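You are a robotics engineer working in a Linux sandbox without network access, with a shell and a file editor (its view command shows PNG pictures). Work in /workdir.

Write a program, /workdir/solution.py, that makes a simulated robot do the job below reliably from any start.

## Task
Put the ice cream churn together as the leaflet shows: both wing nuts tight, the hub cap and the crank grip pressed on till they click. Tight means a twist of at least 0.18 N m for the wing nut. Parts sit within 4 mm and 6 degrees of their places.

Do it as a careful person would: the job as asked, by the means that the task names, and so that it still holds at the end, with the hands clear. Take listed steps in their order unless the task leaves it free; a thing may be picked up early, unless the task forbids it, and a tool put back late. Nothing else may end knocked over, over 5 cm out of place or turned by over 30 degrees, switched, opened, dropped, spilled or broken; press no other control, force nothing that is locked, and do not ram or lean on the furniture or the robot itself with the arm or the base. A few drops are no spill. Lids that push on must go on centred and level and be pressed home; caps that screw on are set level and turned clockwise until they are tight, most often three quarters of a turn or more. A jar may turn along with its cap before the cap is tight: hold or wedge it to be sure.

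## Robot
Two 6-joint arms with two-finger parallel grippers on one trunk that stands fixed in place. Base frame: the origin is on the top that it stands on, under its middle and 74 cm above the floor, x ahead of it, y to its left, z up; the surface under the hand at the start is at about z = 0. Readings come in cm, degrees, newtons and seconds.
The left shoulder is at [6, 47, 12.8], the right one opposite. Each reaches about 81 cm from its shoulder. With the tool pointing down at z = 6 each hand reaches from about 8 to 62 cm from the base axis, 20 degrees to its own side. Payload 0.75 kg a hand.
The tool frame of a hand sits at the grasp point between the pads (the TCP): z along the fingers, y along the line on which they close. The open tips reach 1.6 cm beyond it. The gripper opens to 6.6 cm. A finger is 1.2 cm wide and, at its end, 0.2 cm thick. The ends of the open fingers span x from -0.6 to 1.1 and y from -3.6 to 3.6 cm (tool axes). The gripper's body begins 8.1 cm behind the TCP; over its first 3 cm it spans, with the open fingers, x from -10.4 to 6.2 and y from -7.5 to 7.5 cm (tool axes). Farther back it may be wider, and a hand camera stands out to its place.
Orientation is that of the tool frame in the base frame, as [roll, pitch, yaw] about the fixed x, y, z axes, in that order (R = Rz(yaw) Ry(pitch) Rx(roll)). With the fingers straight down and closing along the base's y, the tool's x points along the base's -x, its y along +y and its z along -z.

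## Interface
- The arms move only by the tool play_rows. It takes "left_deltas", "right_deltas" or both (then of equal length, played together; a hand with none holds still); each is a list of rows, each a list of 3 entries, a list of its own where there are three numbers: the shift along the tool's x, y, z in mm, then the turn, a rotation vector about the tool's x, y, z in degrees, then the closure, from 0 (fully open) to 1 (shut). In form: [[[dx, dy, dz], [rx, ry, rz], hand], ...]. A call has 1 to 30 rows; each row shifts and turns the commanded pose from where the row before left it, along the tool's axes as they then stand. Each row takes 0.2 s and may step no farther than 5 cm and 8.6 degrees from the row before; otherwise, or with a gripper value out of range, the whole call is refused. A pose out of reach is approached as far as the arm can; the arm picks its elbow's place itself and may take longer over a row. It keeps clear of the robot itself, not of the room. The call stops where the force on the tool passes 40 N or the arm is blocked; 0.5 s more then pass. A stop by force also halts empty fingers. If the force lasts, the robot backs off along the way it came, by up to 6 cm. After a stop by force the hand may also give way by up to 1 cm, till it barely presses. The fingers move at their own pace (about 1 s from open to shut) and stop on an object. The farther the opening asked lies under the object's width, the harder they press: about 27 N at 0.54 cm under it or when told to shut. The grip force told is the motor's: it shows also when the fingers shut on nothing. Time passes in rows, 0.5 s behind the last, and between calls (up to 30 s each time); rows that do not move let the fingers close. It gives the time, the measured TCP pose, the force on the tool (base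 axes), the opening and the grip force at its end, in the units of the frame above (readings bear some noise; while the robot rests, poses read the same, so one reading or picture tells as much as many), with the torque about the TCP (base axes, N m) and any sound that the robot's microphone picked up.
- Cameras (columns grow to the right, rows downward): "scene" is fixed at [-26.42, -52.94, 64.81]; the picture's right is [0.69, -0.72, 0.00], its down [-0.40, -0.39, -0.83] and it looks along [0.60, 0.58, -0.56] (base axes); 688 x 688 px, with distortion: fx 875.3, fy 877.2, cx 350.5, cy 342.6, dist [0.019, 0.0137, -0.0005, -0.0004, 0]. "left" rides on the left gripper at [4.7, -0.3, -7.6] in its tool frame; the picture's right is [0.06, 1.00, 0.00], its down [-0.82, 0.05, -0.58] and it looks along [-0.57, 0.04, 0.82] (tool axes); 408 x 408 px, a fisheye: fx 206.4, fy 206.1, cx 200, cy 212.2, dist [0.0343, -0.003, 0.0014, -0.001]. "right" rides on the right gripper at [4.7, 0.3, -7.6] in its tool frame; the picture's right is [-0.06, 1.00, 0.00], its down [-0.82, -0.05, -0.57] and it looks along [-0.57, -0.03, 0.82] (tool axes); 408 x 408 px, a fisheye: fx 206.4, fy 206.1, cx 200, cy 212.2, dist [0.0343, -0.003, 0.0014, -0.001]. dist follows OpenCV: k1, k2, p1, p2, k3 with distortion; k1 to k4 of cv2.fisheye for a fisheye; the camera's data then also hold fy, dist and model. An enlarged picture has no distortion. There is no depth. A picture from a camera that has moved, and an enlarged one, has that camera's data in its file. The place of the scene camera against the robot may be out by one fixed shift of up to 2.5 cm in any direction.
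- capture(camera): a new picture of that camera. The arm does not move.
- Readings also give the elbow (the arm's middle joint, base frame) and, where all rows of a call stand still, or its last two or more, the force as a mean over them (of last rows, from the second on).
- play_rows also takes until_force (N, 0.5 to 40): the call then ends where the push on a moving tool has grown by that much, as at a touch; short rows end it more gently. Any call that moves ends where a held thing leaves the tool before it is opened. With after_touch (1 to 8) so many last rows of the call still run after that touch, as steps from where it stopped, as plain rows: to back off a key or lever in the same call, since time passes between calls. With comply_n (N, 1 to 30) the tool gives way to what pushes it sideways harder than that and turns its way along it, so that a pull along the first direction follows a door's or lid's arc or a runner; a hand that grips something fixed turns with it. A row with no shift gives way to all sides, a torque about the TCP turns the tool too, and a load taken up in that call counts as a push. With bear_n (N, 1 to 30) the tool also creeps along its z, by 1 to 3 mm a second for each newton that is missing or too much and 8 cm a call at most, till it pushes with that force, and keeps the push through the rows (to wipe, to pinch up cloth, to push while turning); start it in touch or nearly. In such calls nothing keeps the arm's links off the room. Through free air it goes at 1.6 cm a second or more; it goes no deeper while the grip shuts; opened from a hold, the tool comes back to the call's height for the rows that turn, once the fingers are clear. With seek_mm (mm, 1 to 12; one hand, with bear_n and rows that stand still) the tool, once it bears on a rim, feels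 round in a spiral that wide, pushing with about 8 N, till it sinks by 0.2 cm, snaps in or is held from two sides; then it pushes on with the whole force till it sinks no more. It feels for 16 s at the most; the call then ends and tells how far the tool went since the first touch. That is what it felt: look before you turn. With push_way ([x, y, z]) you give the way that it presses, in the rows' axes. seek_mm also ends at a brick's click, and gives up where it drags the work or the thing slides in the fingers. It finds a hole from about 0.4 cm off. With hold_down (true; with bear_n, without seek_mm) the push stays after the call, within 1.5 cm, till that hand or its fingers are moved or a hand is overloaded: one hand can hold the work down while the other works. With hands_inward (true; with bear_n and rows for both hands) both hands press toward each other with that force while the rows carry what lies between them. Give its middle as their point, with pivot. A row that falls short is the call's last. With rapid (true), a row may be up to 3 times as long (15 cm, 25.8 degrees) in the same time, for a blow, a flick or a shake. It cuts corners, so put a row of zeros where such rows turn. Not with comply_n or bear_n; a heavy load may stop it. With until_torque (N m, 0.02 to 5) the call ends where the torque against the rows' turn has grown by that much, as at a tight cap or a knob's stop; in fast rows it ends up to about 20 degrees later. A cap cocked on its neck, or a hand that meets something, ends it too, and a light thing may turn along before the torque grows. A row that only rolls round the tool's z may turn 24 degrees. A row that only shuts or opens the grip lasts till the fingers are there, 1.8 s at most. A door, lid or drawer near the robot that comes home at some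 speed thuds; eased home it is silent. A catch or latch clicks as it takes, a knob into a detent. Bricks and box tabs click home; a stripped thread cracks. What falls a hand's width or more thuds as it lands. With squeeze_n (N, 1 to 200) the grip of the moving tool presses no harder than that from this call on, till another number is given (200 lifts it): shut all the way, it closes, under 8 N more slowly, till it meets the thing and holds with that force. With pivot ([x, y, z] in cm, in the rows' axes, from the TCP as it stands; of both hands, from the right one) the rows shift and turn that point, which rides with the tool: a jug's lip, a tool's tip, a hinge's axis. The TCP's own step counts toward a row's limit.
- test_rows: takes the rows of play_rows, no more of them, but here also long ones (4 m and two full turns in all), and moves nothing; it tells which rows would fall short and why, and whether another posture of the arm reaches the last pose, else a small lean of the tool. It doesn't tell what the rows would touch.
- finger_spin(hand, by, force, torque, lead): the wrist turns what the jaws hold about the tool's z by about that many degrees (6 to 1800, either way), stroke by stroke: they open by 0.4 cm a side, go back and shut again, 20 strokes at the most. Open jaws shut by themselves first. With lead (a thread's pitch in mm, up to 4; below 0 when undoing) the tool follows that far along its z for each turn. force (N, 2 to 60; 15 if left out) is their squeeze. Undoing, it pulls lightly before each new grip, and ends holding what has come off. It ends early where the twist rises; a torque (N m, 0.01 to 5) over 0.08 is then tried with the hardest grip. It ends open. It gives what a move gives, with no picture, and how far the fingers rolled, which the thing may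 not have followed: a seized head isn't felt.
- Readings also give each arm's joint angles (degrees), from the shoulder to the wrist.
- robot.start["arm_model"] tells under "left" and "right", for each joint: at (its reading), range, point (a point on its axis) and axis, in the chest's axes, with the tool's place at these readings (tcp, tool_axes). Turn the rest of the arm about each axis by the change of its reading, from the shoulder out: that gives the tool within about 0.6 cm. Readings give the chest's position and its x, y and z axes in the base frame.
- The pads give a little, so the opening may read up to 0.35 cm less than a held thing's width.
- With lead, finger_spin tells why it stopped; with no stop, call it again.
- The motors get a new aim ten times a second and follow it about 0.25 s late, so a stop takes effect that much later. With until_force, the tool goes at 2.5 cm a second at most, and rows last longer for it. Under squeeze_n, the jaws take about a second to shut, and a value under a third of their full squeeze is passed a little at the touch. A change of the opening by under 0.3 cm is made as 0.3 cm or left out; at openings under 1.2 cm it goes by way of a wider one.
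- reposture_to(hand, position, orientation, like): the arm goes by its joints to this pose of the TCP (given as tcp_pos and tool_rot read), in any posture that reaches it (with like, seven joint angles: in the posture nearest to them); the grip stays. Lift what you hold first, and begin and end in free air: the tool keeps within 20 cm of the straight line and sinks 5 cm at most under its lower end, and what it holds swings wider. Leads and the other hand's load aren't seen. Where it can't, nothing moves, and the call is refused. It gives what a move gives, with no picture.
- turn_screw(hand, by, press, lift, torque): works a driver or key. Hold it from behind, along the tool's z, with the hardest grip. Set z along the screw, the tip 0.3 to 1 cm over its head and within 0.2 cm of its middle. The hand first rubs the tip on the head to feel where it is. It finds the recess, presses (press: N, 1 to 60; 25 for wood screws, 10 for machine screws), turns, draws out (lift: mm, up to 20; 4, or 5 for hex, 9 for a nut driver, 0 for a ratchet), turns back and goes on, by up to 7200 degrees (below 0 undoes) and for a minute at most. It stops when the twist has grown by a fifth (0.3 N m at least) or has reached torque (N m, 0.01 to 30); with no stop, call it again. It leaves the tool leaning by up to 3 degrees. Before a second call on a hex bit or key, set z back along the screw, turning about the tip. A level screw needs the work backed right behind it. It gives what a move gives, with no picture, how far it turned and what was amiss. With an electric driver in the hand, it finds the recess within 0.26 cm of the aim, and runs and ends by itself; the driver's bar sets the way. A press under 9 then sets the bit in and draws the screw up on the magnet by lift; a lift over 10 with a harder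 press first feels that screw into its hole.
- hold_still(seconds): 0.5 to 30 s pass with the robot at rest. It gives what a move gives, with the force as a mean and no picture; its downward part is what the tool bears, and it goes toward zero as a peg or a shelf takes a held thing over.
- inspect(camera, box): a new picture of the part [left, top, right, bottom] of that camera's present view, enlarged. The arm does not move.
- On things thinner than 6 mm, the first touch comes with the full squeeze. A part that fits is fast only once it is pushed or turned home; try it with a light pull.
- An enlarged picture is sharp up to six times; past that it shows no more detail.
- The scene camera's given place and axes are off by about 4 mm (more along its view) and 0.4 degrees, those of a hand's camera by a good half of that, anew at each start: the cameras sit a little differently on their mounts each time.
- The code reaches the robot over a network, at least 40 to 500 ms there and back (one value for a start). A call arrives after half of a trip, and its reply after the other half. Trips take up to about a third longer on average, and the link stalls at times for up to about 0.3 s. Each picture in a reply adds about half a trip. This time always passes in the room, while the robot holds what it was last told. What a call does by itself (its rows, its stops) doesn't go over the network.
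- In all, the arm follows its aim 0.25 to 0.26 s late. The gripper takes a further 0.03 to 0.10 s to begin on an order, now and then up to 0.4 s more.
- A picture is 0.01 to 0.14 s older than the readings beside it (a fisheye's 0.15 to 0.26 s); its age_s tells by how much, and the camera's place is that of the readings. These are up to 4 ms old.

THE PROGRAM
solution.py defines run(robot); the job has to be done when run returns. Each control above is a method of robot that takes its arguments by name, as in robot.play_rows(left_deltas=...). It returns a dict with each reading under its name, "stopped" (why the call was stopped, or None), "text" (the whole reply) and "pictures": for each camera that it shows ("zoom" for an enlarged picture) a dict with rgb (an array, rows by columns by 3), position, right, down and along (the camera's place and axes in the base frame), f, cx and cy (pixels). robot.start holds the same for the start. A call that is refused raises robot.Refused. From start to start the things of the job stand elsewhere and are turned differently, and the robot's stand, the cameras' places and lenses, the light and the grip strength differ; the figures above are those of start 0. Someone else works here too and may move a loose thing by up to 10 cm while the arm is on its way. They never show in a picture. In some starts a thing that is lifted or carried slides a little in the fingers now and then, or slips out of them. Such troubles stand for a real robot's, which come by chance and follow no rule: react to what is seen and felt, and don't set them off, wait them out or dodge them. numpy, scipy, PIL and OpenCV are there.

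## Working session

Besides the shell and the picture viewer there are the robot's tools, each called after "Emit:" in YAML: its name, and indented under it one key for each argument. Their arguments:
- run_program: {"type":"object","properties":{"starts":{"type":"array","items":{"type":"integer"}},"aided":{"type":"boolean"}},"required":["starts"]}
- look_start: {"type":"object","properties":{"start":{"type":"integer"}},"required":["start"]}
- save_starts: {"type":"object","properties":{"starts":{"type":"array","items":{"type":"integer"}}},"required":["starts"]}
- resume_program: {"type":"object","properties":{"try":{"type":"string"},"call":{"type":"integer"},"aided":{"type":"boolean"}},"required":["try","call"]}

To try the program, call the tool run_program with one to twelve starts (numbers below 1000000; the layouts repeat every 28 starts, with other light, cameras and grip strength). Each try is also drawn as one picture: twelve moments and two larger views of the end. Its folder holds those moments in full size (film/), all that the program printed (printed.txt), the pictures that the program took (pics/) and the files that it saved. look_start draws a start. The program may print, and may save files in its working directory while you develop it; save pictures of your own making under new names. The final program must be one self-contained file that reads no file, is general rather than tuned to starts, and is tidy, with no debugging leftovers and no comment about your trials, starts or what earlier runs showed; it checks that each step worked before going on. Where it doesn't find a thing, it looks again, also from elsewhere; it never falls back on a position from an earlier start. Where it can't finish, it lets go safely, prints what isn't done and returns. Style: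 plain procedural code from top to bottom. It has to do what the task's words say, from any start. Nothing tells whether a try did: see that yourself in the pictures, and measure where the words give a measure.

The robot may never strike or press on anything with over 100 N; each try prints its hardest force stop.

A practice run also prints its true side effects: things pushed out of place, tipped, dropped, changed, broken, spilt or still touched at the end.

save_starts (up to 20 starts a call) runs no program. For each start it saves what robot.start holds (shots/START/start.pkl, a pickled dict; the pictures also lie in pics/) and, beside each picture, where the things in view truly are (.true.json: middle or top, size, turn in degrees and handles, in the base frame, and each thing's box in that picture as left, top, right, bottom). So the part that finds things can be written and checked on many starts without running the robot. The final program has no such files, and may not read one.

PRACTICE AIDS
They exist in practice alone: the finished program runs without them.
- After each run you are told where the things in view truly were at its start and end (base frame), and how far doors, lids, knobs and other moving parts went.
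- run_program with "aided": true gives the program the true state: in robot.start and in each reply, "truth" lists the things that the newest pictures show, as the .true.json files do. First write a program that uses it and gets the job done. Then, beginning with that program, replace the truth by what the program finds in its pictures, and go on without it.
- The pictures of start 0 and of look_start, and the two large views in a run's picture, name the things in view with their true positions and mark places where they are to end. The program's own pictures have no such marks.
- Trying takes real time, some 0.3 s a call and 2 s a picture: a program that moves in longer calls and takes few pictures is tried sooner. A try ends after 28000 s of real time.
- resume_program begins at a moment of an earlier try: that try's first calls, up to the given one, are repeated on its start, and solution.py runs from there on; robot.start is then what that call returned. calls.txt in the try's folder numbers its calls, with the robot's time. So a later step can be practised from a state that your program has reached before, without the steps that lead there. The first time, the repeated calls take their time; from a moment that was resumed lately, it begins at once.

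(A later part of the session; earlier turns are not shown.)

```bash
cd /workdir; cat parts/d_belief.py parts/f_motion.py
```

```text
# ---------------------------------------------------------------- what is believed about the room

# Each frame has a pose in its parent frame and six rows of the filter's square root for that pose's error.
PARTS = ('can', 'dasher', 'lid', 'bridge', 'bush', 'first nut', 'second nut', 'crank', 'cap', 'grip')
THINGS = ('tub', 'block', 'leaflet') + PARTS
FRAMES = ('scene',) + tuple(hand + end for hand in HANDS for end in (' stand', '', ' camera', ' fingers')) + THINGS
ROWS = {name: slice(6 * i, 6 * i + 6) for i, name in enumerate(FRAMES)}
JOINT_ROWS = {hand: slice(6 * len(FRAMES) + 12 * i, 6 * len(FRAMES) + 12 * i + 12) for i, hand in enumerate(HANDS)}
root = np.zeros((6 * len(FRAMES) + 24,) * 2)
frames, arms, last_places, mistakes, bumps = {}, {}, {}, [], []
# The share of its edges that a thing has to meet; the wooden grip, faint on a wooden table, is given a start.
MATCH, FAINT = 0.52, {'grip': 0.1}


def weight_share(hand, q):
    """How much of its greatest load each joint bears from the arm's own weight."""
    F, twists = links(hand, q), joint_twists(hand, q)
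    load = np.zeros(6)
    for point, mass, joints in ((F[2][:3, 3], 0.5, 2), (F[3][:3, 3], 0.6, 3), (apply(F[5], (0, 0, -11)), 0.4, 6)):
        load[:joints] -= mass * deg(twists[:3].T + np.cross(twists[3:].T, point))[:joints, 2]
    return load / (1, 70, 33, 3.6, 3.6, 1)


def joint_error_map(hand, q):
    """A joint's true angle differs from its reading by an offset and by its give under the arm's weight."""
    return np.hstack([np.eye(6), np.diag(weight_share(hand, q))])


def locate(name):
    """A frame's pose in the room, and its error as a twist for each of the filter's independent variables."""
    if name is None:
        return np.eye(4), np.zeros((6, len(root)))
    T, J = locate(frames[name]['parent'])
    if name in HANDS:
        errors = joint_error_map(name, arms[name]['joints'])
        q = arms[name]['joints'] + errors @ arms[name]['errors']
        J = J + adjoint(T) @ joint_twists(name, q) @ errors @ root[JOINT_ROWS[name]]
        T = T @ forward(name, q)
    T = T @ frames[name]['pose']
    return T, J + adjoint(T) @ root[ROWS[name]]


def place_of(name):
    return locate(name)[0]


def doubt(name, other):
    """The greatest standard error of where one frame lies from another."""
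    (T, J), (_, other_J) = locate(name), locate(other)
    return np.linalg.norm((adjoint(inv(T)) @ (J - other_J))[:3], 2)


def loosen(name, length, angle, about_pose=np.eye(4)):
    """Allows for a shift and a turn of these sizes that may have happened unseen."""
    extra = np.zeros((len(root), 6))
    extra[ROWS[name]] = spread(about_pose, length, angle)
    root[:] = np.linalg.qr(np.hstack([root, extra]).T, 'r').T


def assume(name, parent, T, length, angle, about_pose=np.eye(4)):
    frames[name] = dict(parent=parent, pose=T)
    root[ROWS[name]] = 0
    loosen(name, length, angle, about_pose)


def assume_resting(name, T, length, angle):
    """The thing rests on the table at about this pose; on its side it may have rolled."""
    middle = MESHES[kind(name)]['middle']
    assume(name, None, T, (length, length, 0.03), (0.3, 0.3, angle), inv(T) @ shift(apply(T, middle)))
    if on_its_side(T):
        loosen(name, 0, (1.5, 1.5, 12 if kind(name) == 'nut' else 0))


def attach(name, parent):
    """From now on the frame goes along with another one."""
    (T, J), (parent_T, parent_J) = locate(name), locate(parent)
    frames[name] = dict(parent=parent, pose=inv(parent_T) @ T)
    root[ROWS[name]] = adjoint(inv(T)) @ (J - parent_J)


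def forget(name):
    last_places[name] = place_of(name)
    mistakes.append((kind(name), last_places[name][:3, 3]))
    del frames[name]


def relabel(name, symmetry):
    """Describes a symmetrical part by another of its equal frames."""
    frames[name]['pose'] = frames[name]['pose'] @ symmetry
    root[ROWS[name]] = adjoint(inv(symmetry)) @ root[ROWS[name]]


def correct(step):
    for name, frame in frames.items():
        frame['pose'] = frame['pose'] @ twist(step[ROWS[name]])
    for hand in HANDS:
        arms[hand]['errors'] = arms[hand]['errors'] + step[JOINT_ROWS[hand]]


def take_joints(hand, q):
    """Notes new joint readings. The arm's small unmodelled error changes as it travels."""
    arm = arms[hand]
    arm['joints'] = q
    travel = norm(q - arm['joints_when_seen'])
    if travel > 0.3:
        kept = np.exp(-travel / 50)
        frames[hand]['pose'] = between(np.eye(4), frames[hand]['pose'], [kept])[0]
        root[ROWS[hand]] *= kept
        loosen(hand, 0.06 * np.sqrt(1 - kept ** 2), 0.14 * np.sqrt(1 - kept ** 2), shift(0, 0, -8))
        arm['joints_when_seen'] = q


def begin_belief(start):
    for record in (frames, last_places, mistakes, bumps):
        record.clear()
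    root[:] = 0
    for hand in HANDS:
        T = read_pose(start, hand)
        q = inverse(hand, T)
        arms[hand] = dict(joints=q, joints_when_seen=q, errors=np.zeros(12), opening=start[hand + '_gripper_width'],
                          given_mount=inv(T) @ given_pose(start['pictures'][hand]), lens=start['pictures'][hand])
        root[JOINT_ROWS[hand], JOINT_ROWS[hand]] = np.diag([2.5] * 6 + [0.8] * 6)
    assume('scene', None, given_pose(start['pictures']['scene']), 1.2, 0.4)
    frames['scene']['lens'] = start['pictures']['scene']
    for hand in HANDS:
        assume(hand + ' stand', None, np.eye(4), 0.6, 0.3, shift(SHOULDER[hand]))
        assume(hand, hand + ' stand', np.eye(4), 0.06, 0.14, shift(0, 0, -8))
        assume(hand + ' camera', hand, CAMERA_MOUNT[hand], (0.17, 0.17, 0.3), 0.3)
        assume(hand + ' fingers', hand, np.eye(4), 0.02, 0.1)


def shape_of(name):
    return fingertip_mesh(arms[name.split()[0]]['opening']) if kind(name) == 'fingers' else MESHES[kind(name)]


def blockers_in(camera, name):
    """The meshes and balls, in the camera's frame, that may hide the named thing."""
    view = inv(place_of(camera))
    meshes = [(shape_of(other), view @ place_of(other)) for other in THINGS if other in frames and other != name]
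    balls = [np.zeros((0, 4))]
    for hand in HANDS:
        T = view @ place_of(hand)
        if name != hand + ' fingers':
            meshes.append((finger_mesh(arms[hand]['opening'], 0.07), T))
        if camera != hand + ' camera':
            balls += [carried(T, HAND_BALLS), carried(view, arm_balls(hand, arms[hand]['joints']))]
    return meshes, np.vstack(balls + [carried(view, MAST_BALLS)])


def snapshot():
    return root.copy(), {name: dict(frame) for name, frame in frames.items()}, [arms[hand]['errors'] for hand in HANDS]


def go_back(saved):
    root[:] = saved[0]
    frames.clear()
    frames.update({name: dict(frame) for name, frame in saved[1].items()})
    for hand, errors in zip(HANDS, saved[2]):
        arms[hand]['errors'] = errors


def measure(picture, name, enough=MATCH, slack=None):
    """Fits a thing to a picture and, if it matches, learns from that. Gives the share of its edges that were met, or
    None where too little of it shows. With slack (the arguments of loosen) it allows for more than was expected."""
    shape, camera, saved = shape_of(name), picture['camera'], snapshot()
    if slack:
        loosen(*slack)
    for last in (False, False, True):
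        (T, J), (C, camera_J) = locate(name), locate(camera)
        T, B = inv(C) @ T, adjoint(inv(C)) @ (J - camera_J)
        blockers = blockers_in(camera, name)
        P, D = outline(picture, shape, T, *blockers, most=120)
        score = None
        if len(P) < 16 or (doubt(name, camera) > 1 and in_view(picture, apply(T, shape['points'])).mean() < 0.75):
            break
        middle, size = apply(T, P.mean(0)), np.ptp(P, axis=0).max()
        blur = 0.008 + 0.25 * norm(middle) / picture['f']
        tipping = 0.1 + deg(blur / size)
        unsure = np.column_stack([spread(T @ shift(P.mean(0)), blur, (tipping, tipping, 4 if kind(name) in ROUND else tipping)),
                                  np.r_[middle * blur / size, 0, 0, 0]])
        A = np.linalg.cholesky(B @ B.T + unsure @ unsure.T)
        y, information, score = fine_fit(picture, shape, T, A, blockers, *rough_fit(picture, T, A, P, D))
        if score is None or norm(y) > 5:
            score = score and min(score, 0.3)
            break
        score += FAINT.get(name, 0)
        gain = np.linalg.solve(A, B).T
        step = root @ gain @ y
        done = last or max(norm(step[rows][:3]) + 15 * norm(step[rows][3:]) for rows in ROWS.values()) < 1.5
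        if score < enough * (1 if done else 0.8):
            break
        correct(step)
        if done:
            root[:] = root @ np.linalg.cholesky(np.eye(len(root)) - gain @ (np.eye(6) - inv(information)) @ gain.T)
            return score
    go_back(saved)
    return score


def try_moves(picture, name, moves):
    """Shifts the belief of a part by that one of some moves, in its own frame, after which its outline matches best."""
    def match(move):
        P, D = outline(picture, shape_of(name), T @ move, *blockers, most=80)
        return slide(picture, *edge_pixels(picture, T @ move, P, D), 5, shrink).max() if len(P) > 12 else 0

    if picture is not None:
        T, blockers = inv(place_of(picture['camera'])) @ place_of(name), blockers_in(picture['camera'], name)
        shrink = int(np.clip(picture['f'] / norm(T[:3, 3]) * shape_of(name)['radius'] / 25, 1, 8))
        relabel(name, max(moves, key=match))


def find_turn(picture, name):
    if kind(name) not in ROUND:
        try_moves(picture, name, rz(np.arange(0, SYMMETRY[kind(name)], 7.5)))


# ---------------------------------------------------------------- moving the arms

# A joint comes to rest below its command by its sag, and short of it by its friction.
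SAG = np.array([0, 1.3, 0.55, 0.2, 0.3, 0])
FRICTION, FRICTION_UNDER_LOAD = np.array([0.12, 0.22, 0.36, 0.1, 0.16, 0.12]), np.array([0, 0.65, 0, 0, 0, 0])
STIFFNESS = rad(np.array([43, 265, 227, 10.4, 37.1, 10.4])) * 100


class Setback(Exception):
    """A step went wrong and has to be tried again."""


# The sounds heard lately, and the push fits that are known to be home.
heard, latched = set(), set()


def listen(reply):
    """Notes the sounds in a reply. A pop is the hub cap, levered off by the crank."""
    sounds = reply['text'].partition('heard:')[2].split('\n')[0]
    if 'snap' in sounds or 'click' in sounds:
        heard.add('click')
    if 'pop' in sounds:
        latched.discard('cap')
    return reply


def note(reply):
    listen(reply)
    for hand in HANDS:
        arms[hand]['joints'] = inverse(hand, read_pose(reply, hand))
        arms[hand]['opening'] = reply[hand + '_gripper_width']
    return reply


def command_for(hand, q, step, force=(0, 0, 0)):
    """The pose to ask for so that the joints, having come by this step, rest at q and push with this force."""
    load = weight_share(hand, q)
    twists = deg(joint_twists(hand, q))
    torque = (twists[:3].T + np.cross(twists[3:].T, forward(hand, q)[:3, 3])) @ np.asarray(force)
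    way = np.clip(step / (0.06, 0.06, 0.08, 0.15, 0.15, 0.2), -1, 1)
    up, down = arms[hand]['lag']
    friction = FRICTION + FRICTION_UNDER_LOAD * np.abs(load) + (up - down) / 2
    return forward(hand, q - SAG * load + (up + down) / 2 + friction * way + torque / STIFFNESS)


def play(robot, hand, rows, **options):
    """Plays rows. A stop that was not asked for is a setback."""
    reply = note(robot.play_rows(**{hand + '_deltas': rows}, **options))
    if reply['stopped']:
        arms[hand]['command'] = read_pose(reply, hand)
        if 'until_torque' not in options:
            bumps.append(place_of(hand))
            raise Setback(reply['stopped'])
    return reply


def send(robot, hand, commands):
    """Plays rows through the commanded poses. Gives the last reply."""
    arm, rows = arms[hand], []
    for T in commands:
        D = inv(arm['command']) @ T
        count = int(max(norm(D[:3, 3]) / 4.5, norm(turn_of(D)) / 8)) + 1
        for step in between(arm['command'], T, np.arange(1, count + 1) / count):
            D, arm['command'] = inv(arm['command']) @ step, step
            rows.append([(D[:3, 3] * 10).tolist(), turn_of(D).tolist(), arm['closure']])
    for first in range(0, len(rows), 30):
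        reply = play(robot, hand, rows[first:first + 30])
    return reply


def follow(robot, hand, way, force=(0, 0, 0)):
    """Takes the joints through a list of readings, and lets them come to rest."""
    steps = np.diff([arms[hand]['joints'], *way], axis=0)
    commands = [command_for(hand, q, step, force) for q, step in zip(way, steps)]
    return send(robot, hand, commands + commands[-1:] * 2)


def go_straight(robot, hand, T, stride=1.5, force=(0, 0, 0)):
    """Moves the tool in a straight line to a pose in the room, by about a stride in each row."""
    start = place_of(hand)
    count = int(max(norm((T - start)[:3, 3]), norm(turn_of(inv(start) @ T)) / 3) / stride) + 1
    way = [joints_for(hand, step)[0] for step in between(start, T, np.arange(1, count + 1) / count)]
    if min(joint_room(q) for q in way) < -4:
        raise Setback('the %s arm does not reach there' % hand)
    return follow(robot, hand, way, force)


def retreat(robot, hand, step):
    """Moves the tool by a step in the room, or by as much of it as the arm can."""
    way = shift(np.linspace(0, 1, 13)[1:, None] * step) @ place_of(hand)
    count = np.argmin(np.r_[reach_room(hand, way) > -2, False])
    if count and joint_room(arms[hand]['joints']) > -4:
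        go_straight(robot, hand, way[count - 1], 1.0)


def miss(hand, T, points=((PAD_X, 0, 1),)):
    """By how much the worst of some points that ride on the tool misses where it would be with the tool at T."""
    return max(apply(place_of(hand), points) - apply(T, points), key=lambda gap: norm(gap[:2]))


def learn_lag(hand, goal, step):
    """Learns from where a move through free air ended how far each joint lags its command."""
    arm = arms[hand]
    if np.abs(goal - arm['joints']).max() > 1.2:
        arm['command'] = command_for(hand, arm['joints'], step)
    else:
        shares = np.where([step > 0, step < 0], 0.6, 0.15) * (np.abs(step) > 0.04)
        arm['lag'] = np.clip(arm['lag'] + shares * (goal - arm['joints']), -0.8, 0.8)


def step_to(robot, hand, T, stride=1.5):
    goal = joints_for(hand, T)[0]
    step = goal - arms[hand]['joints']
    go_straight(robot, hand, T, stride)
    learn_lag(hand, goal, step)


def settle(robot, hand, T, within=0.1, points=((PAD_X, 0, 1),), tries=6):
    """Brings the tool to T in free air, correcting for the joints' friction until it is there."""
    for _ in range(tries):
        if norm(miss(hand, T, points) * (1, 1, 0.6)) < within and norm(turn_of(inv(place_of(hand)) @ T)) < 1:
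            return
        step_to(robot, hand, T)


def travel(robot, hand, goal, margin=3.0):
    """Takes the arm round the obstacles to these joint readings."""
    corners = route(hand, goal, margin) or route(hand, goal, margin / 2)
    if corners is None:
        raise Setback('no clear way for the %s arm' % hand)
    way = []
    for a, b in zip(corners, corners[1:]):
        fine = forward(hand, np.linspace(a, b, 9))
        turning = sum(norm(turn_of(inv(A) @ B)) for A, B in zip(fine, fine[1:]))
        count = int(max(norm(np.diff(fine[:, :3, 3], axis=0)).sum() / 3.3, turning / 6.5)) + 1
        way += list(np.linspace(a, b, count + 1)[1:])
    arms[hand]['lag'] = arms[hand]['lag'] / 2
    follow(robot, hand, way)
    learn_lag(hand, goal, way[-1] - way[-2])


def roll_by(robot, hand, angle, pace, **options):
    """Turns the last joint alone."""
    count = int(abs(angle) / pace) + 1
    arms[hand]['command'] = arms[hand]['command'] @ rz(angle)
    rows = [[[0, 0, 0], [0, 0, float(angle / count * (k < count))], arms[hand]['closure']] for k in range(min(count + 2, 30))]
    return play(robot, hand, rows, **options)


def set_opening(robot, hand, opening):
    arms[hand]['closure'] = float(np.clip(1 - opening / FULL_OPENING, 0, 1))
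    return send(robot, hand, [arms[hand]['command']])


def park(robot, hand):
    """Swings the arm out to its side, clear of the work and of the scene camera's view."""
    goal = np.array([83 if hand == 'left' else -83, -15, 100, 0, 88, 0])
    if np.abs(arms[hand]['joints'] - goal).max() > 10:
        travel(robot, hand, goal, margin=4.0)


def begin_motion(robot):
    latched.clear()
    for hand in HANDS:
        arms[hand].update(lag=np.zeros((2, 6)), closure=0.0)
        arms[hand]['command'] = command_for(hand, arms[hand]['joints'], np.zeros(6))


# ---------------------------------------------------------------- looking

def shoot(robot, camera, middle=None, radius=None):
    """A picture from a hand or from the scene camera: the whole view, or the part round a point of the room."""
    frame = 'scene' if camera == 'scene' else camera + ' camera'
    lens = frames['scene']['lens'] if camera == 'scene' else arms[camera]['lens']
    if middle is None:
        picture = listen(robot.capture(camera=camera))['pictures'][camera]
    else:
        X, size = apply(inv(place_of(frame)), middle), len(lens['rgb'])
        if not in_view(lens, X):
            return None
        half = np.clip(lens['f'] * radius / norm(X), size / 12, size / 2)
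        u = np.clip(pixels(lens, X), half, size - half)
        box = [int(round(v)) for v in (*(u - half), *(u + half))]
        picture = listen(robot.inspect(camera=camera, box=box))['pictures']['zoom']
    if camera == 'scene':
        return dict(picture, camera=frame)
    return dict(picture, camera=frame, joints=inverse(camera, given_pose(picture) @ inv(arms[camera]['given_mount'])))


def grip_point(name):
    """The point between the pads, with the tool's axes, in the frame of a held part."""
    return inv(frames[name]['pose']) @ shift(PAD_X, 0, 1)


def study(picture, names):
    """Measures the named things in a picture, those whose place is best known first. Where one does not match,
    it may have slid in the fingers, or the hand may be farther off than expected."""
    if picture is None:
        return {}
    camera, scores = picture['camera'], {}
    for hand in HANDS:
        take_joints(hand, picture['joints'] if camera == hand + ' camera' and 'joints' in picture else arms[hand]['joints'])
    names = [name for name in names if name in frames]
    for name in sorted(names, key=lambda name: doubt(name, camera) / shape_of(name)['radius']):
        scores[name] = measure(picture, name)
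        if scores[name] is None or scores[name] >= MATCH or camera == 'scene':
            continue
        if frames[name]['parent'] in HANDS:
            scores[name] = measure(picture, name, MATCH + 0.05, (name, (0.4, 0.1, 0.4), (3, 10, 6), grip_point(name)))
        elif name == 'tub':
            scores[name] = measure(picture, name, MATCH + 0.08, (frames[camera]['parent'], 0.6, 1.5, shift(0, 0, -8)))
    return scores


def catch_up(picture, name, moves, *slack):
    """Finds a part anew that has made about one of these moves. Gives how well it then matches, or 0."""
    saved = snapshot()
    try_moves(picture, name, moves)
    loosen(name, *slack)
    score = study(picture, [name]).get(name) or 0
    say('  caught up', name, score)
    return score if score > MATCH + 0.05 else go_back(saved) or 0


def look(robot, hand, names, middle, radius, scene=True):
    """Measures things with a hand's camera and the scene camera. Gives how well each matched, for the hand if it saw it."""
    if held_by(hand):
        loosen(held_by(hand), (0.08, 0.015, 0.08), (0.5, 1.5, 1), grip_point(held_by(hand)))
    pictures = [shoot(robot, hand), shoot(robot, hand, middle, radius), shoot(robot, 'scene', middle, radius + 2) if scene else None]
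    scores = [study(picture, names) for picture in pictures]
    return {name: max(score.get(name) or 0 for score in scores[:2]) or scores[2].get(name) or 0 for name in names}
```

```bash
cd /workdir; cat parts/e_planning.py; cat dev/xd.py; cat dev/p1.py
```

```text
# ---------------------------------------------------------------- keeping clear of things

chance = np.random.default_rng(0)


def box_gap(points, box):
    """How far points lie outside a rounded box."""
    x, hx, hy, r, z0, z1 = box
    dx, dy = np.abs(points[..., 0] - x) - hx + r, np.abs(points[..., 1]) - hy + r
    side = np.hypot(np.maximum(dx, 0), np.maximum(dy, 0)) + np.minimum(np.maximum(dx, dy), 0) - r
    end = np.maximum(z0 - points[..., 2], points[..., 2] - z1)
    return np.hypot(np.maximum(side, 0), np.maximum(end, 0)) + np.minimum(np.maximum(side, end), 0)


def skin(name):
    """Balls of no size all over a part's surface."""
    points = []
    for x, hx, hy, r, z0, z1 in BOXES[kind(name)]:
        ring = slab(hx, hy, r, x)
        ring = np.vstack([ring, ring[:1]])
        way = np.r_[0, np.cumsum(norm(np.diff(ring, axis=0)))]
        ring = np.stack([np.interp(np.arange(0, way[-1], 1.3), way, column) for column in ring.T], 1)
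        points += [level(ring, z) for z in np.linspace(z0, z1, int((z1 - z0) / 2.5) + 2)]
    return level(np.vstack(points), 0)


def obstacles(skip=()):
    """Every known obstacle but the table, as a pose and a box."""
    found = [(place_of(name), box) for name in THINGS if name in frames and name not in skip and name != 'leaflet'
             for box in BOXES[kind(name)]]
    found += [(np.eye(4), (0, 5.6, 5.6, 5.6, 0, 9)), (ry(-12.5), (0, 3.2, 3.2, 3.2, 0, 80))]
    for hand in HANDS:
        T = place_of(hand + ' stand') @ shift(SHOULDER[hand] * (1, 1, 0))
        found += [(T @ rz(yaw), (0, 10.2, 4.2, 0, -1, 0.9)) for yaw in (0, 45, 90, 135)]
        found += [(T, (0, 8.8, 8.8, 8.8, 0, 1.8)), (T, (0, 6.5, 6.5, 6.5, 0, 9))]
    if 'leaflet' in frames:
        T = place_of('leaflet')
        found += [(T @ rx(LEAFLET_SLOPE) @ shift(0, 15, 0), (0, 21.3, 15.5, 0, -15, 0.2)), (T @ shift(0, 40, 0), (0, 200, 20, 0, 0, 150))]
    return found


def lost_things():
    """Obstacles where things were last seen."""
    return [(T, box) for name, T in last_places.items() if name not in frames for box in BOXES[kind(name)]]


def clearance(balls, boxes):
    """The least gap between a set of balls (or each of a stack of sets) and the boxes."""
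    sets = balls.reshape(-1, *balls.shape[-2:])
    middles = sets[..., :3].mean(1)
    radii = (norm(sets[..., :3] - middles[:, None]) + sets[..., 3]).max(1)
    gap = np.full(len(sets), 12.0)
    for T, box in boxes:
        near = box_gap(apply(inv(T), middles), box) - radii < gap
        if near.any():
            gap[near] = np.minimum(gap[near], (box_gap(apply(inv(T), sets[near, :, :3]), box) - sets[near, :, 3]).min(1))
    return gap.reshape(balls.shape[:-2])


def height_of(balls):
    return (balls[..., 2] - balls[..., 3]).min(-1)


def joints_for(hand, T):
    """The joint readings at which the tool truly has this pose in the room."""
    q = inverse(hand, inv(place_of(hand + ' stand')) @ T @ inv(frames[hand]['pose']))
    typical = q if q.ndim == 1 else np.array([0, 10, 80, 0, 70, 0])
    return q - joint_error_map(hand, typical) @ arms[hand]['errors'], q


def tool_at(hand, q):
    """Where the tool truly is at these joint readings."""
    errors = joint_error_map(hand, q.reshape(-1, 6).mean(0)) @ arms[hand]['errors']
    return place_of(hand + ' stand') @ forward(hand, q + errors) @ frames[hand]['pose']


def reach_room(hand, T):
    read, true = joints_for(hand, T)
    return np.minimum(joint_room(read), joint_room(true) + 3)


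def foot_gap(hand, q, balls):
    """How far balls on the hand stay from the zone round the arm's foot that the robot keeps it out of."""
    balls = carried(shift(-SHOULDER[hand] * (1, 1, 0)) @ forward(hand, q), balls)
    return (box_gap(balls[..., :3], (-0.7, 11.5, 10.3, 9.0, -5, 9.5)) - balls[..., 3]).min(-1)


def other_hand(hand):
    return HANDS[1 - HANDS.index(hand)]


def held_by(hand):
    return next((name for name in PARTS if name in frames and frames[name]['parent'] == hand), None)


def route(hand, goal, margin=3.0):
    """Joint readings along a clear way to the goal, or None. Near its two ends it may pass things more closely."""
    start, load, other = arms[hand]['joints'], held_by(hand), other_hand(hand)
    bare = hand_balls(arms[hand]['opening'])
    balls = np.vstack([bare, carried(frames[load]['pose'], skin(load))]) if load else bare
    boxes = obstacles(skip=[load]) + lost_things()
    others = np.vstack([arm_balls(other, arms[other]['joints']), carried(place_of(other), hand_balls(FULL_OPENING)[::5])])

    def gaps(q):
        tools = tool_at(hand, q)
        near, far = carried(tools, balls), arm_balls(hand, q)[:, 3:]
        body = np.concatenate([carried(tools, HAND_BALLS), far], 1)
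        apart = (norm(body[:, :, None, :3] - others[:, :3]) - body[:, :, None, 3] - others[:, 3]).min((1, 2))
        gap = np.min([clearance(np.concatenate([near, far], 1), boxes), height_of(near) / 3, apart - 1, foot_gap(hand, q, bare) + 1], 0)
        return gap, tools[:, :3, 3]

    end_gaps, ends = gaps(np.array([start, goal]))
    lifts = sorted(((a, b) for a in np.linspace(0, 1, 6) for b in np.linspace(0, 1, 6)), key=lambda ab: sum(ab) + max(ab))
    for attempt in range(120):
        vias = [q + part * (np.array([q[0], -15, 65, 0, 105, q[5]]) - q) for q, part in zip((start, goal), lifts[attempt % 36])]
        vias = np.clip(vias + chance.normal(0, 10, (2, 6)) * (attempt >= 36), JOINT_LOW, JOINT_HIGH) if attempt else vias
        corners = [start, *vias, goal]
        way = np.vstack([np.linspace(a, b, int(np.abs((b - a) * (1, 1, 0.8, 0.5, 0.4, 0.3)).max() / 2.5) + 2)[1:]
                         for a, b in zip(corners, corners[1:])])
        gap, places = gaps(way)
        needed = np.minimum(margin, (end_gaps - 0.25 + 0.2 * np.maximum(norm(places[:, None] - ends) - 1, 0)).min(1))
        if (gap >= needed).all():
            return corners
    return None


# ---------------------------------------------------------------- choosing grasps

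# For each kind: the width gripped, the height of the pads on it, how far down the fingers it lies,
# and the bearings of the grasps in its frame.
HOLDS = {'can': (5.89, 10.3, 0.4, (0,)), 'dasher': (1.0, 14.0, 0.7, range(0, 90, 15)), 'lid': (2.4, 1.85, 1.1, (0,)),
         'bridge': (3.37, 0.85, 1.1, (0,)), 'bush': (2.68, 1.7, 1.2, (0,)), 'nut': (3.56, 1.4, 1.2, (90,)),
         'crank': (2.37, 0.9, 1.1, (-30, -15, 0, 15, 30, 150, 165, 180, 195, 210)),
         'cap': (1.88, 1.0, 1.1, (0,)), 'grip': (2.6, 2.9, 0.9, (0,))}
# Where that place on a long part is not free, it is gripped so much farther along and taken into the open first.
SPARE_PLACES = {'can': [(0, 0, z) for z in (-2.3, -4.5, -6.8, -8.8)], 'dasher': [(0, 0, -3), (0, 0, 2)],
                'bridge': [(x, 0, 0) for x in (-6, -3, 3, 6)]}
PAD_X = 0.35
TILTS = np.array([side + tilt for side in (0, 90, 180, -90) for tilt in (-38, -30, -20, -10, 0, 10, 20, 28, 36, 45)])
PINCH_TILTS = np.arange(-54, 55, 9)
BACK_OFF, LIFT, RELAY_COST = 5.0, 4.0, 3.0
# Squat and flat parts right themselves when they are let go at a slant of up to so much.
SQUAT = ('nut', 'bush', 'cap')
DROP_LEAN = {**dict.fromkeys(SQUAT, 25), 'bridge': 60, 'lid': 82, 'crank': 82}


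def grasps(name):
    """Tool poses in the part's frame, and which of them are at a spare place."""
    width, height, depth, bearings = HOLDS[kind(name)]
    bearings, tilts = [a.ravel() for a in np.meshgrid(bearings, TILTS)]
    places = shift([(0, 0, 0), *SPARE_PLACES.get(name, ())]) @ shift(0, 0, height)
    tools = (places[:, None] @ pointing(bearings, tilts) @ shift(-PAD_X, 0, -depth)).reshape(-1, 4, 4)
    boxes = [(np.eye(4), box) for box in BOXES[kind(name)]]
    fit = (clearance(carried(tools, HAND_BALLS), boxes) > 0.5) & (clearance(carried(tools, finger_points(width + 1)), boxes) > 0)
    return tools[fit], np.flatnonzero(fit) >= len(tilts)


def equal_frames(name):
    return rz(np.arange(0, 360, SYMMETRY[kind(name)]))


def levelled(name):
    """The frame in which a part is gripped: its pose, but if it lies on its side, rolled a little so that a grasp is level.
    A nut keeps some of its roll, so that the fingers meet its wings squarely enough."""
    T, (share, period) = place_of(name), (0.4, 180) if kind(name) == 'nut' else (1, 15)
    return T @ rz(share * wrap(heading(T[2]) + 90, period)) if on_its_side(T) else T


def wing_down(name):
    """Is it a nut with a wing's tip flat on the table? Only upright fingers that touch the table get hold of that."""
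    return kind(name) == 'nut' and apply(place_of(name), [(1.78, 0, 1.4), (-1.78, 0, 1.4)])[:, 2].min() < 0.55


def opening_for(width, slack):
    return min(width + slack, FULL_OPENING)


def awkwardness(hand, ways, opening, boxes):
    """The cost of each of a stack of short ways of the tool. It is infinite where the arm can't go them."""
    room, q = reach_room(hand, ways).min(1), joints_for(hand, ways)[0]
    body = np.concatenate([carried(ways, HAND_BALLS), arm_balls(hand, q)[..., 3:, :]], -2)
    fingers = finger_points(opening)[::3]
    gap = np.min([clearance(carried(ways, fingers), boxes), clearance(body, boxes), height_of(body),
                  foot_gap(hand, q, np.vstack([fingers, HAND_BALLS]))], (0, 2))
    steady = np.abs(np.diff(q, axis=1)).max((1, 2)) < 70
    cost = 3 * np.exp(-np.abs(room) / 7) + 4 * np.exp(-np.abs(gap) / 0.8) + np.abs(q[:, 0, 5]) / 300 + np.abs(q[:, 0, 3]) / 150
    return np.where((room > 0) & (gap > 0.1) & steady, cost, np.inf)


def pose_costs(hand, tools, rise, opening, boxes, most_roll=0.22):
    """The cost of each tool pose for gripping, with the ways back along the fingers and straight up."""
    costs = np.full(tools.shape[:-2], np.inf)
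    fit = (np.abs(tools[..., 2, 1]) < np.where(tools[..., 2, 3] > 9, 0.7, most_roll)) & (lean(tools) > 122)
    fit[fit] = reach_room(hand, tools[fit]) > 0
    if fit.any():
        tools = tools[fit]
        ways = np.stack([tools, tools @ shift(0, 0, -BACK_OFF / 2), tools @ shift(0, 0, -BACK_OFF),
                         *[shift(0, 0, z) @ tools for z in (rise / 2, rise)]], 1)
        tilt, roll = deg(np.arcsin(-tools[:, 2, :2])).T
        costs[fit] = awkwardness(hand, ways, opening, boxes) + ((tilt - 15) / 50) ** 2 + (roll / 6) ** 2
    return costs


def settled(name, T):
    """The pose in which a part comes to rest when it is let go on the table."""
    return on_table(name, leaning(T, min(RESTING_TILTS[kind(name)], key=lambda tilt: abs(tilt - lean(T)))))


def aslant(name):
    """For a squat part that is not upright, the slant at which to let it go."""
    if kind(name) not in SQUAT or lean(place_of(name)) < 45:
        return []
    return [on_table(name, rx(DROP_LEAN[kind(name)]) @ RESTS[kind(name)][0])]


def table_poses(name, rests, count=10, jitter=0):
    """Poses in which to set a part down, at places well apart with room round them and away from any bump."""
    boxes = obstacles([name]) + [(shift(T[0, 3], T[1, 3], 0), (0, 4, 4, 4, 0, 2)) for T in bumps if T[2, 3] < 6]
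    places = np.array([(x, y, 0.0) for x in np.arange(8, 50, 2) for y in np.arange(-28, 50, 2)])
    merit = np.minimum(clearance(level(places + (0, 0, 1), 0)[:, None], boxes), 11) - np.abs(places[:, 1]) / 12
    merit += jitter * chance.random(len(places))
    poses = []
    for _ in range(count):
        place = places[merit.argmax()]
        merit[norm(places - place) < 8] = -np.inf
        poses += [shift(place) @ rz(yaw) @ rest for rest in rests
                  for yaw in np.arange(0, SYMMETRY[kind(name)] if lean(rest) < 1e-3 else 360, 45)]
    return [T for T in poses if clearance(carried(T, skin(name)), boxes) > 2.5]


def plan_move(name, seats, rise, jitter):
    """The first leg of the best way to a seat, by way of the table where the part has to be turned up or handed over.
    Gives the hand, the part's frame, the grasp, its width, and the poses on the table to choose from (None for the seat);
    or None if there is no way. Jitter in the costs leads to another choice than the last."""
    width, _, depth, _ = HOLDS[kind(name)]
    (tools, spare), same, boxes = grasps(name), equal_frames(name), obstacles([name])

    def costs_at(T):
        placed = (T @ same)[:, None] @ tools
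        lever = norm((placed @ (PAD_X, 0, depth, 1))[..., :2] - apply(T, MESHES[kind(name)]['middle'])[:2])
        costs = np.array([pose_costs(hand, placed, LIFT, opening_for(width, 1.3), boxes) for hand in HANDS])
        return costs + 2 * spare + lever * {'can': 1.5, 'bridge': 0.3}.get(name, 0)

    def slant_costs(T):
        return ((180 - lean((T @ same)[:, None] @ tools)) / 10) ** 2

    here = costs_at(levelled(name)) + wing_down(name) * slant_costs(place_of(name))
    here += jitter * chance.random((2, 1, len(tools)))
    onward = np.array([pose_costs(hand, seats[:, None] @ tools, rise, opening_for(width, 1.0), boxes).min(0) for hand in HANDS])
    onward[:, spare] = np.inf
    via, stops, puts, takes = np.full(onward.shape, -1), [], [], []
    upright, *others = RESTS[kind(name)]
    for relays, rests in enumerate(([upright], aslant(name) + others[:1]), 1):
        if (here.min(1) + onward).min() < 3 + relays * (RELAY_COST + 1.5):
            break
        stops += table_poses(name, rests)
        for T in stops[len(puts):]:
            costs = costs_at(T)
            puts.append(costs.min(1))
            if 1 < lean(T) < 45:
                costs = costs_at(settled(name, T))
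            elif on_its_side(T) and kind(name) == 'nut':
                costs = costs + slant_costs(T) + 3
            takes.append(costs.min(1) + lean(T) / 45)
        for _ in range(2 if stops else 0):
            total = np.array(puts) + (np.array(takes) + onward).min((1, 2))[:, None, None] + RELAY_COST
            via = np.where(total.min(0) < onward, total.argmin(0), via)
            onward = np.minimum(total.min(0), onward)
    total = here.min(1) + onward
    h, g = np.unravel_index(total.argmin(), total.shape)
    if not np.isfinite(total[h, g]):
        return None
    return HANDS[h], same[here[h, :, g].argmin()], tools[g], width, None if via[h, g] < 0 else stops[via[h, g]] @ same


def plan_pinch(name, jitter):
    """A move into the open for a part that no proper grasp fits. It is pinched whichever way it can be,
    and let go as it lay or, if the hand can turn it so far, at a slant from which it rights itself."""
    T, shape, boxes = place_of(name), MESHES[kind(name)], obstacles([name])
    point = shift(apply(T, (0, 0, min(shape['middle'][2], HOLDS[kind(name)][1]))))
    releases = np.array([pointing(0, tilt) @ rx(roll) for tilt in PINCH_TILTS for roll in (0, -40, 40)])
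    slant, options = DROP_LEAN.get(kind(name), 0) * (lean(T) > 45), []
    for bearing in heading(T[:3, 2 if on_its_side(T) else 0]) + np.arange(0, 360, 15):
        tools = point @ pointing(bearing, PINCH_TILTS) @ shift(-PAD_X, 0, -1.1)
        width = 2 * np.abs(apply(inv(tools[0]) @ T, shape['points'])[:, 1]).max()
        extra = 2 * width + 6 * (lean(releases[:, None] @ inv(tools) @ T).min(0) > slant)
        for hand in HANDS if width < 6.2 else ():
            costs = pose_costs(hand, tools, LIFT, opening_for(width, 1.3), boxes) + extra + jitter * chance.random(len(tools))
            options += [(cost, hand, tool, width) for cost, tool in zip(costs, tools) if np.isfinite(cost)]
    plans = []
    for cost, hand, tool, width in sorted(options, key=lambda option: option[0])[:8]:
        for attitude in sorted((U for U in releases @ inv(tool) @ T if lean(U) < slant), key=lean) + [T]:
            stops = np.array(table_poses(name, [on_table(name, rz(yaw) @ pose(attitude)) for yaw in (0, 22)], 4, jitter=4))
            if len(stops) and np.isfinite(pose_costs(hand, stops @ inv(T) @ tool, LIFT, opening_for(width, 1), boxes, 0.7).min()):
                plans.append((cost + lean(attitude) / 10, (hand, np.eye(4), inv(levelled(name)) @ tool, width, stops)))
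                break
    if not plans:
        forget(name)
        raise Setback('no grasp leads the %s to its place' % name)
    return min(plans, key=lambda plan: plan[0])[1]
# practice: lets parts fall on purpose. CFG['drops'] = {start: [[part, moment], ...]}; moment: lift, way, above
START = int(os.getcwd().split('start')[-1].split('_')[0])
rng = np.random.default_rng(START)
DROPS = [tuple(d) for d in CFG.get('drops', {}).get(str(START), CFG.get('all', []))]
def drop(robot, hand, name, moment):
    if (name, moment) in DROPS:
        DROPS.remove((name, moment))
        if moment == 'above':
            go_straight(robot, hand, shift(*rng.normal(0, 0.4, 2), 0.8) @ place_of(hand))
        say('DROP', name, moment, middle_of(name), 'lean %.0f' % lean(place_of(name)), 'tub', place_of('tub')[:2, 3])
        set_opening(robot, hand, min(arms[hand]['opening'] + 0.5, 6.6)); set_opening(robot, hand, 0)
        DEV['dropped'] = name
        raise Setback('dropped on purpose')
_take = take
def take(robot, name, hand, *a, **k):
    _take(robot, name, hand, *a, **k); drop(robot, hand, name, 'lift')
_follow = follow
def follow(robot, hand, way, *a):
    if (held_by(hand), 'way') in DROPS and sys._getframe(1).f_code.co_name == 'travel':
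        _follow(robot, hand, way[:int(rng.uniform(0.05, 1) * len(way)) + 1]); drop(robot, hand, held_by(hand), 'way')
    return _follow(robot, hand, way, *a)
_line_up = line_up
def line_up(robot, hand, *a):
    drop(robot, hand, held_by(hand), 'above'); _line_up(robot, hand, *a)
_find = find
def find(robot, names, near, askew=()):
    r = _find(robot, names, near, askew)
    if DEV.get('dropped'):
        names = [n for n in names if n not in frames] or names; say('FOUND' if r else 'NOTFOUND', 'askew' if askew else '', names, [(t['centre'], t['yaw'], t['tilt']) for t in DEV['truth'] if FULL.get(t['name']) == kind(names[0])], (middle_of(names[0]), lean(place_of(names[0]))) if r else '')
        DEV['nf'] = DEV.get('nf', 0) + (not r and len(askew))
        if DEV['nf'] > 0: checkpoint('lost'); raise KeyboardInterrupt
    return r
_do = do_step
def do_step(robot, name):
    if not DROPS and name not in BENEATH.values() or not DROPS and DEV.get('extra'): return False
    if not DROPS: DEV['extra'] = True
    return _do(robot, name)
ATTEMPTS = 7
_sd = screw_down
def screw_down(robot, name):
    if not CFG.get('noscrew'): _sd(robot, name)
def main(robot):
    try: real_run(robot)
    except KeyboardInterrupt: pass
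import re
def sub(f,a,b,n=1):
    p='/workdir/parts/'+f; s=open(p).read()
    assert s.count(a)==n,(f,a,s.count(a)); open(p,'w').write(s.replace(a,b))
def func(f,name,new):
    p='/workdir/parts/'+f; s=open(p).read()
    m=re.search(r'^def '+name+r'\(.*?(?=\n\n\n|\Z)',s,re.S|re.M); assert m,name
    open(p,'w').write(s[:m.start()]+new.strip('\n')+('\n' if m.end()==len(s) else '')+s[m.end():])
```

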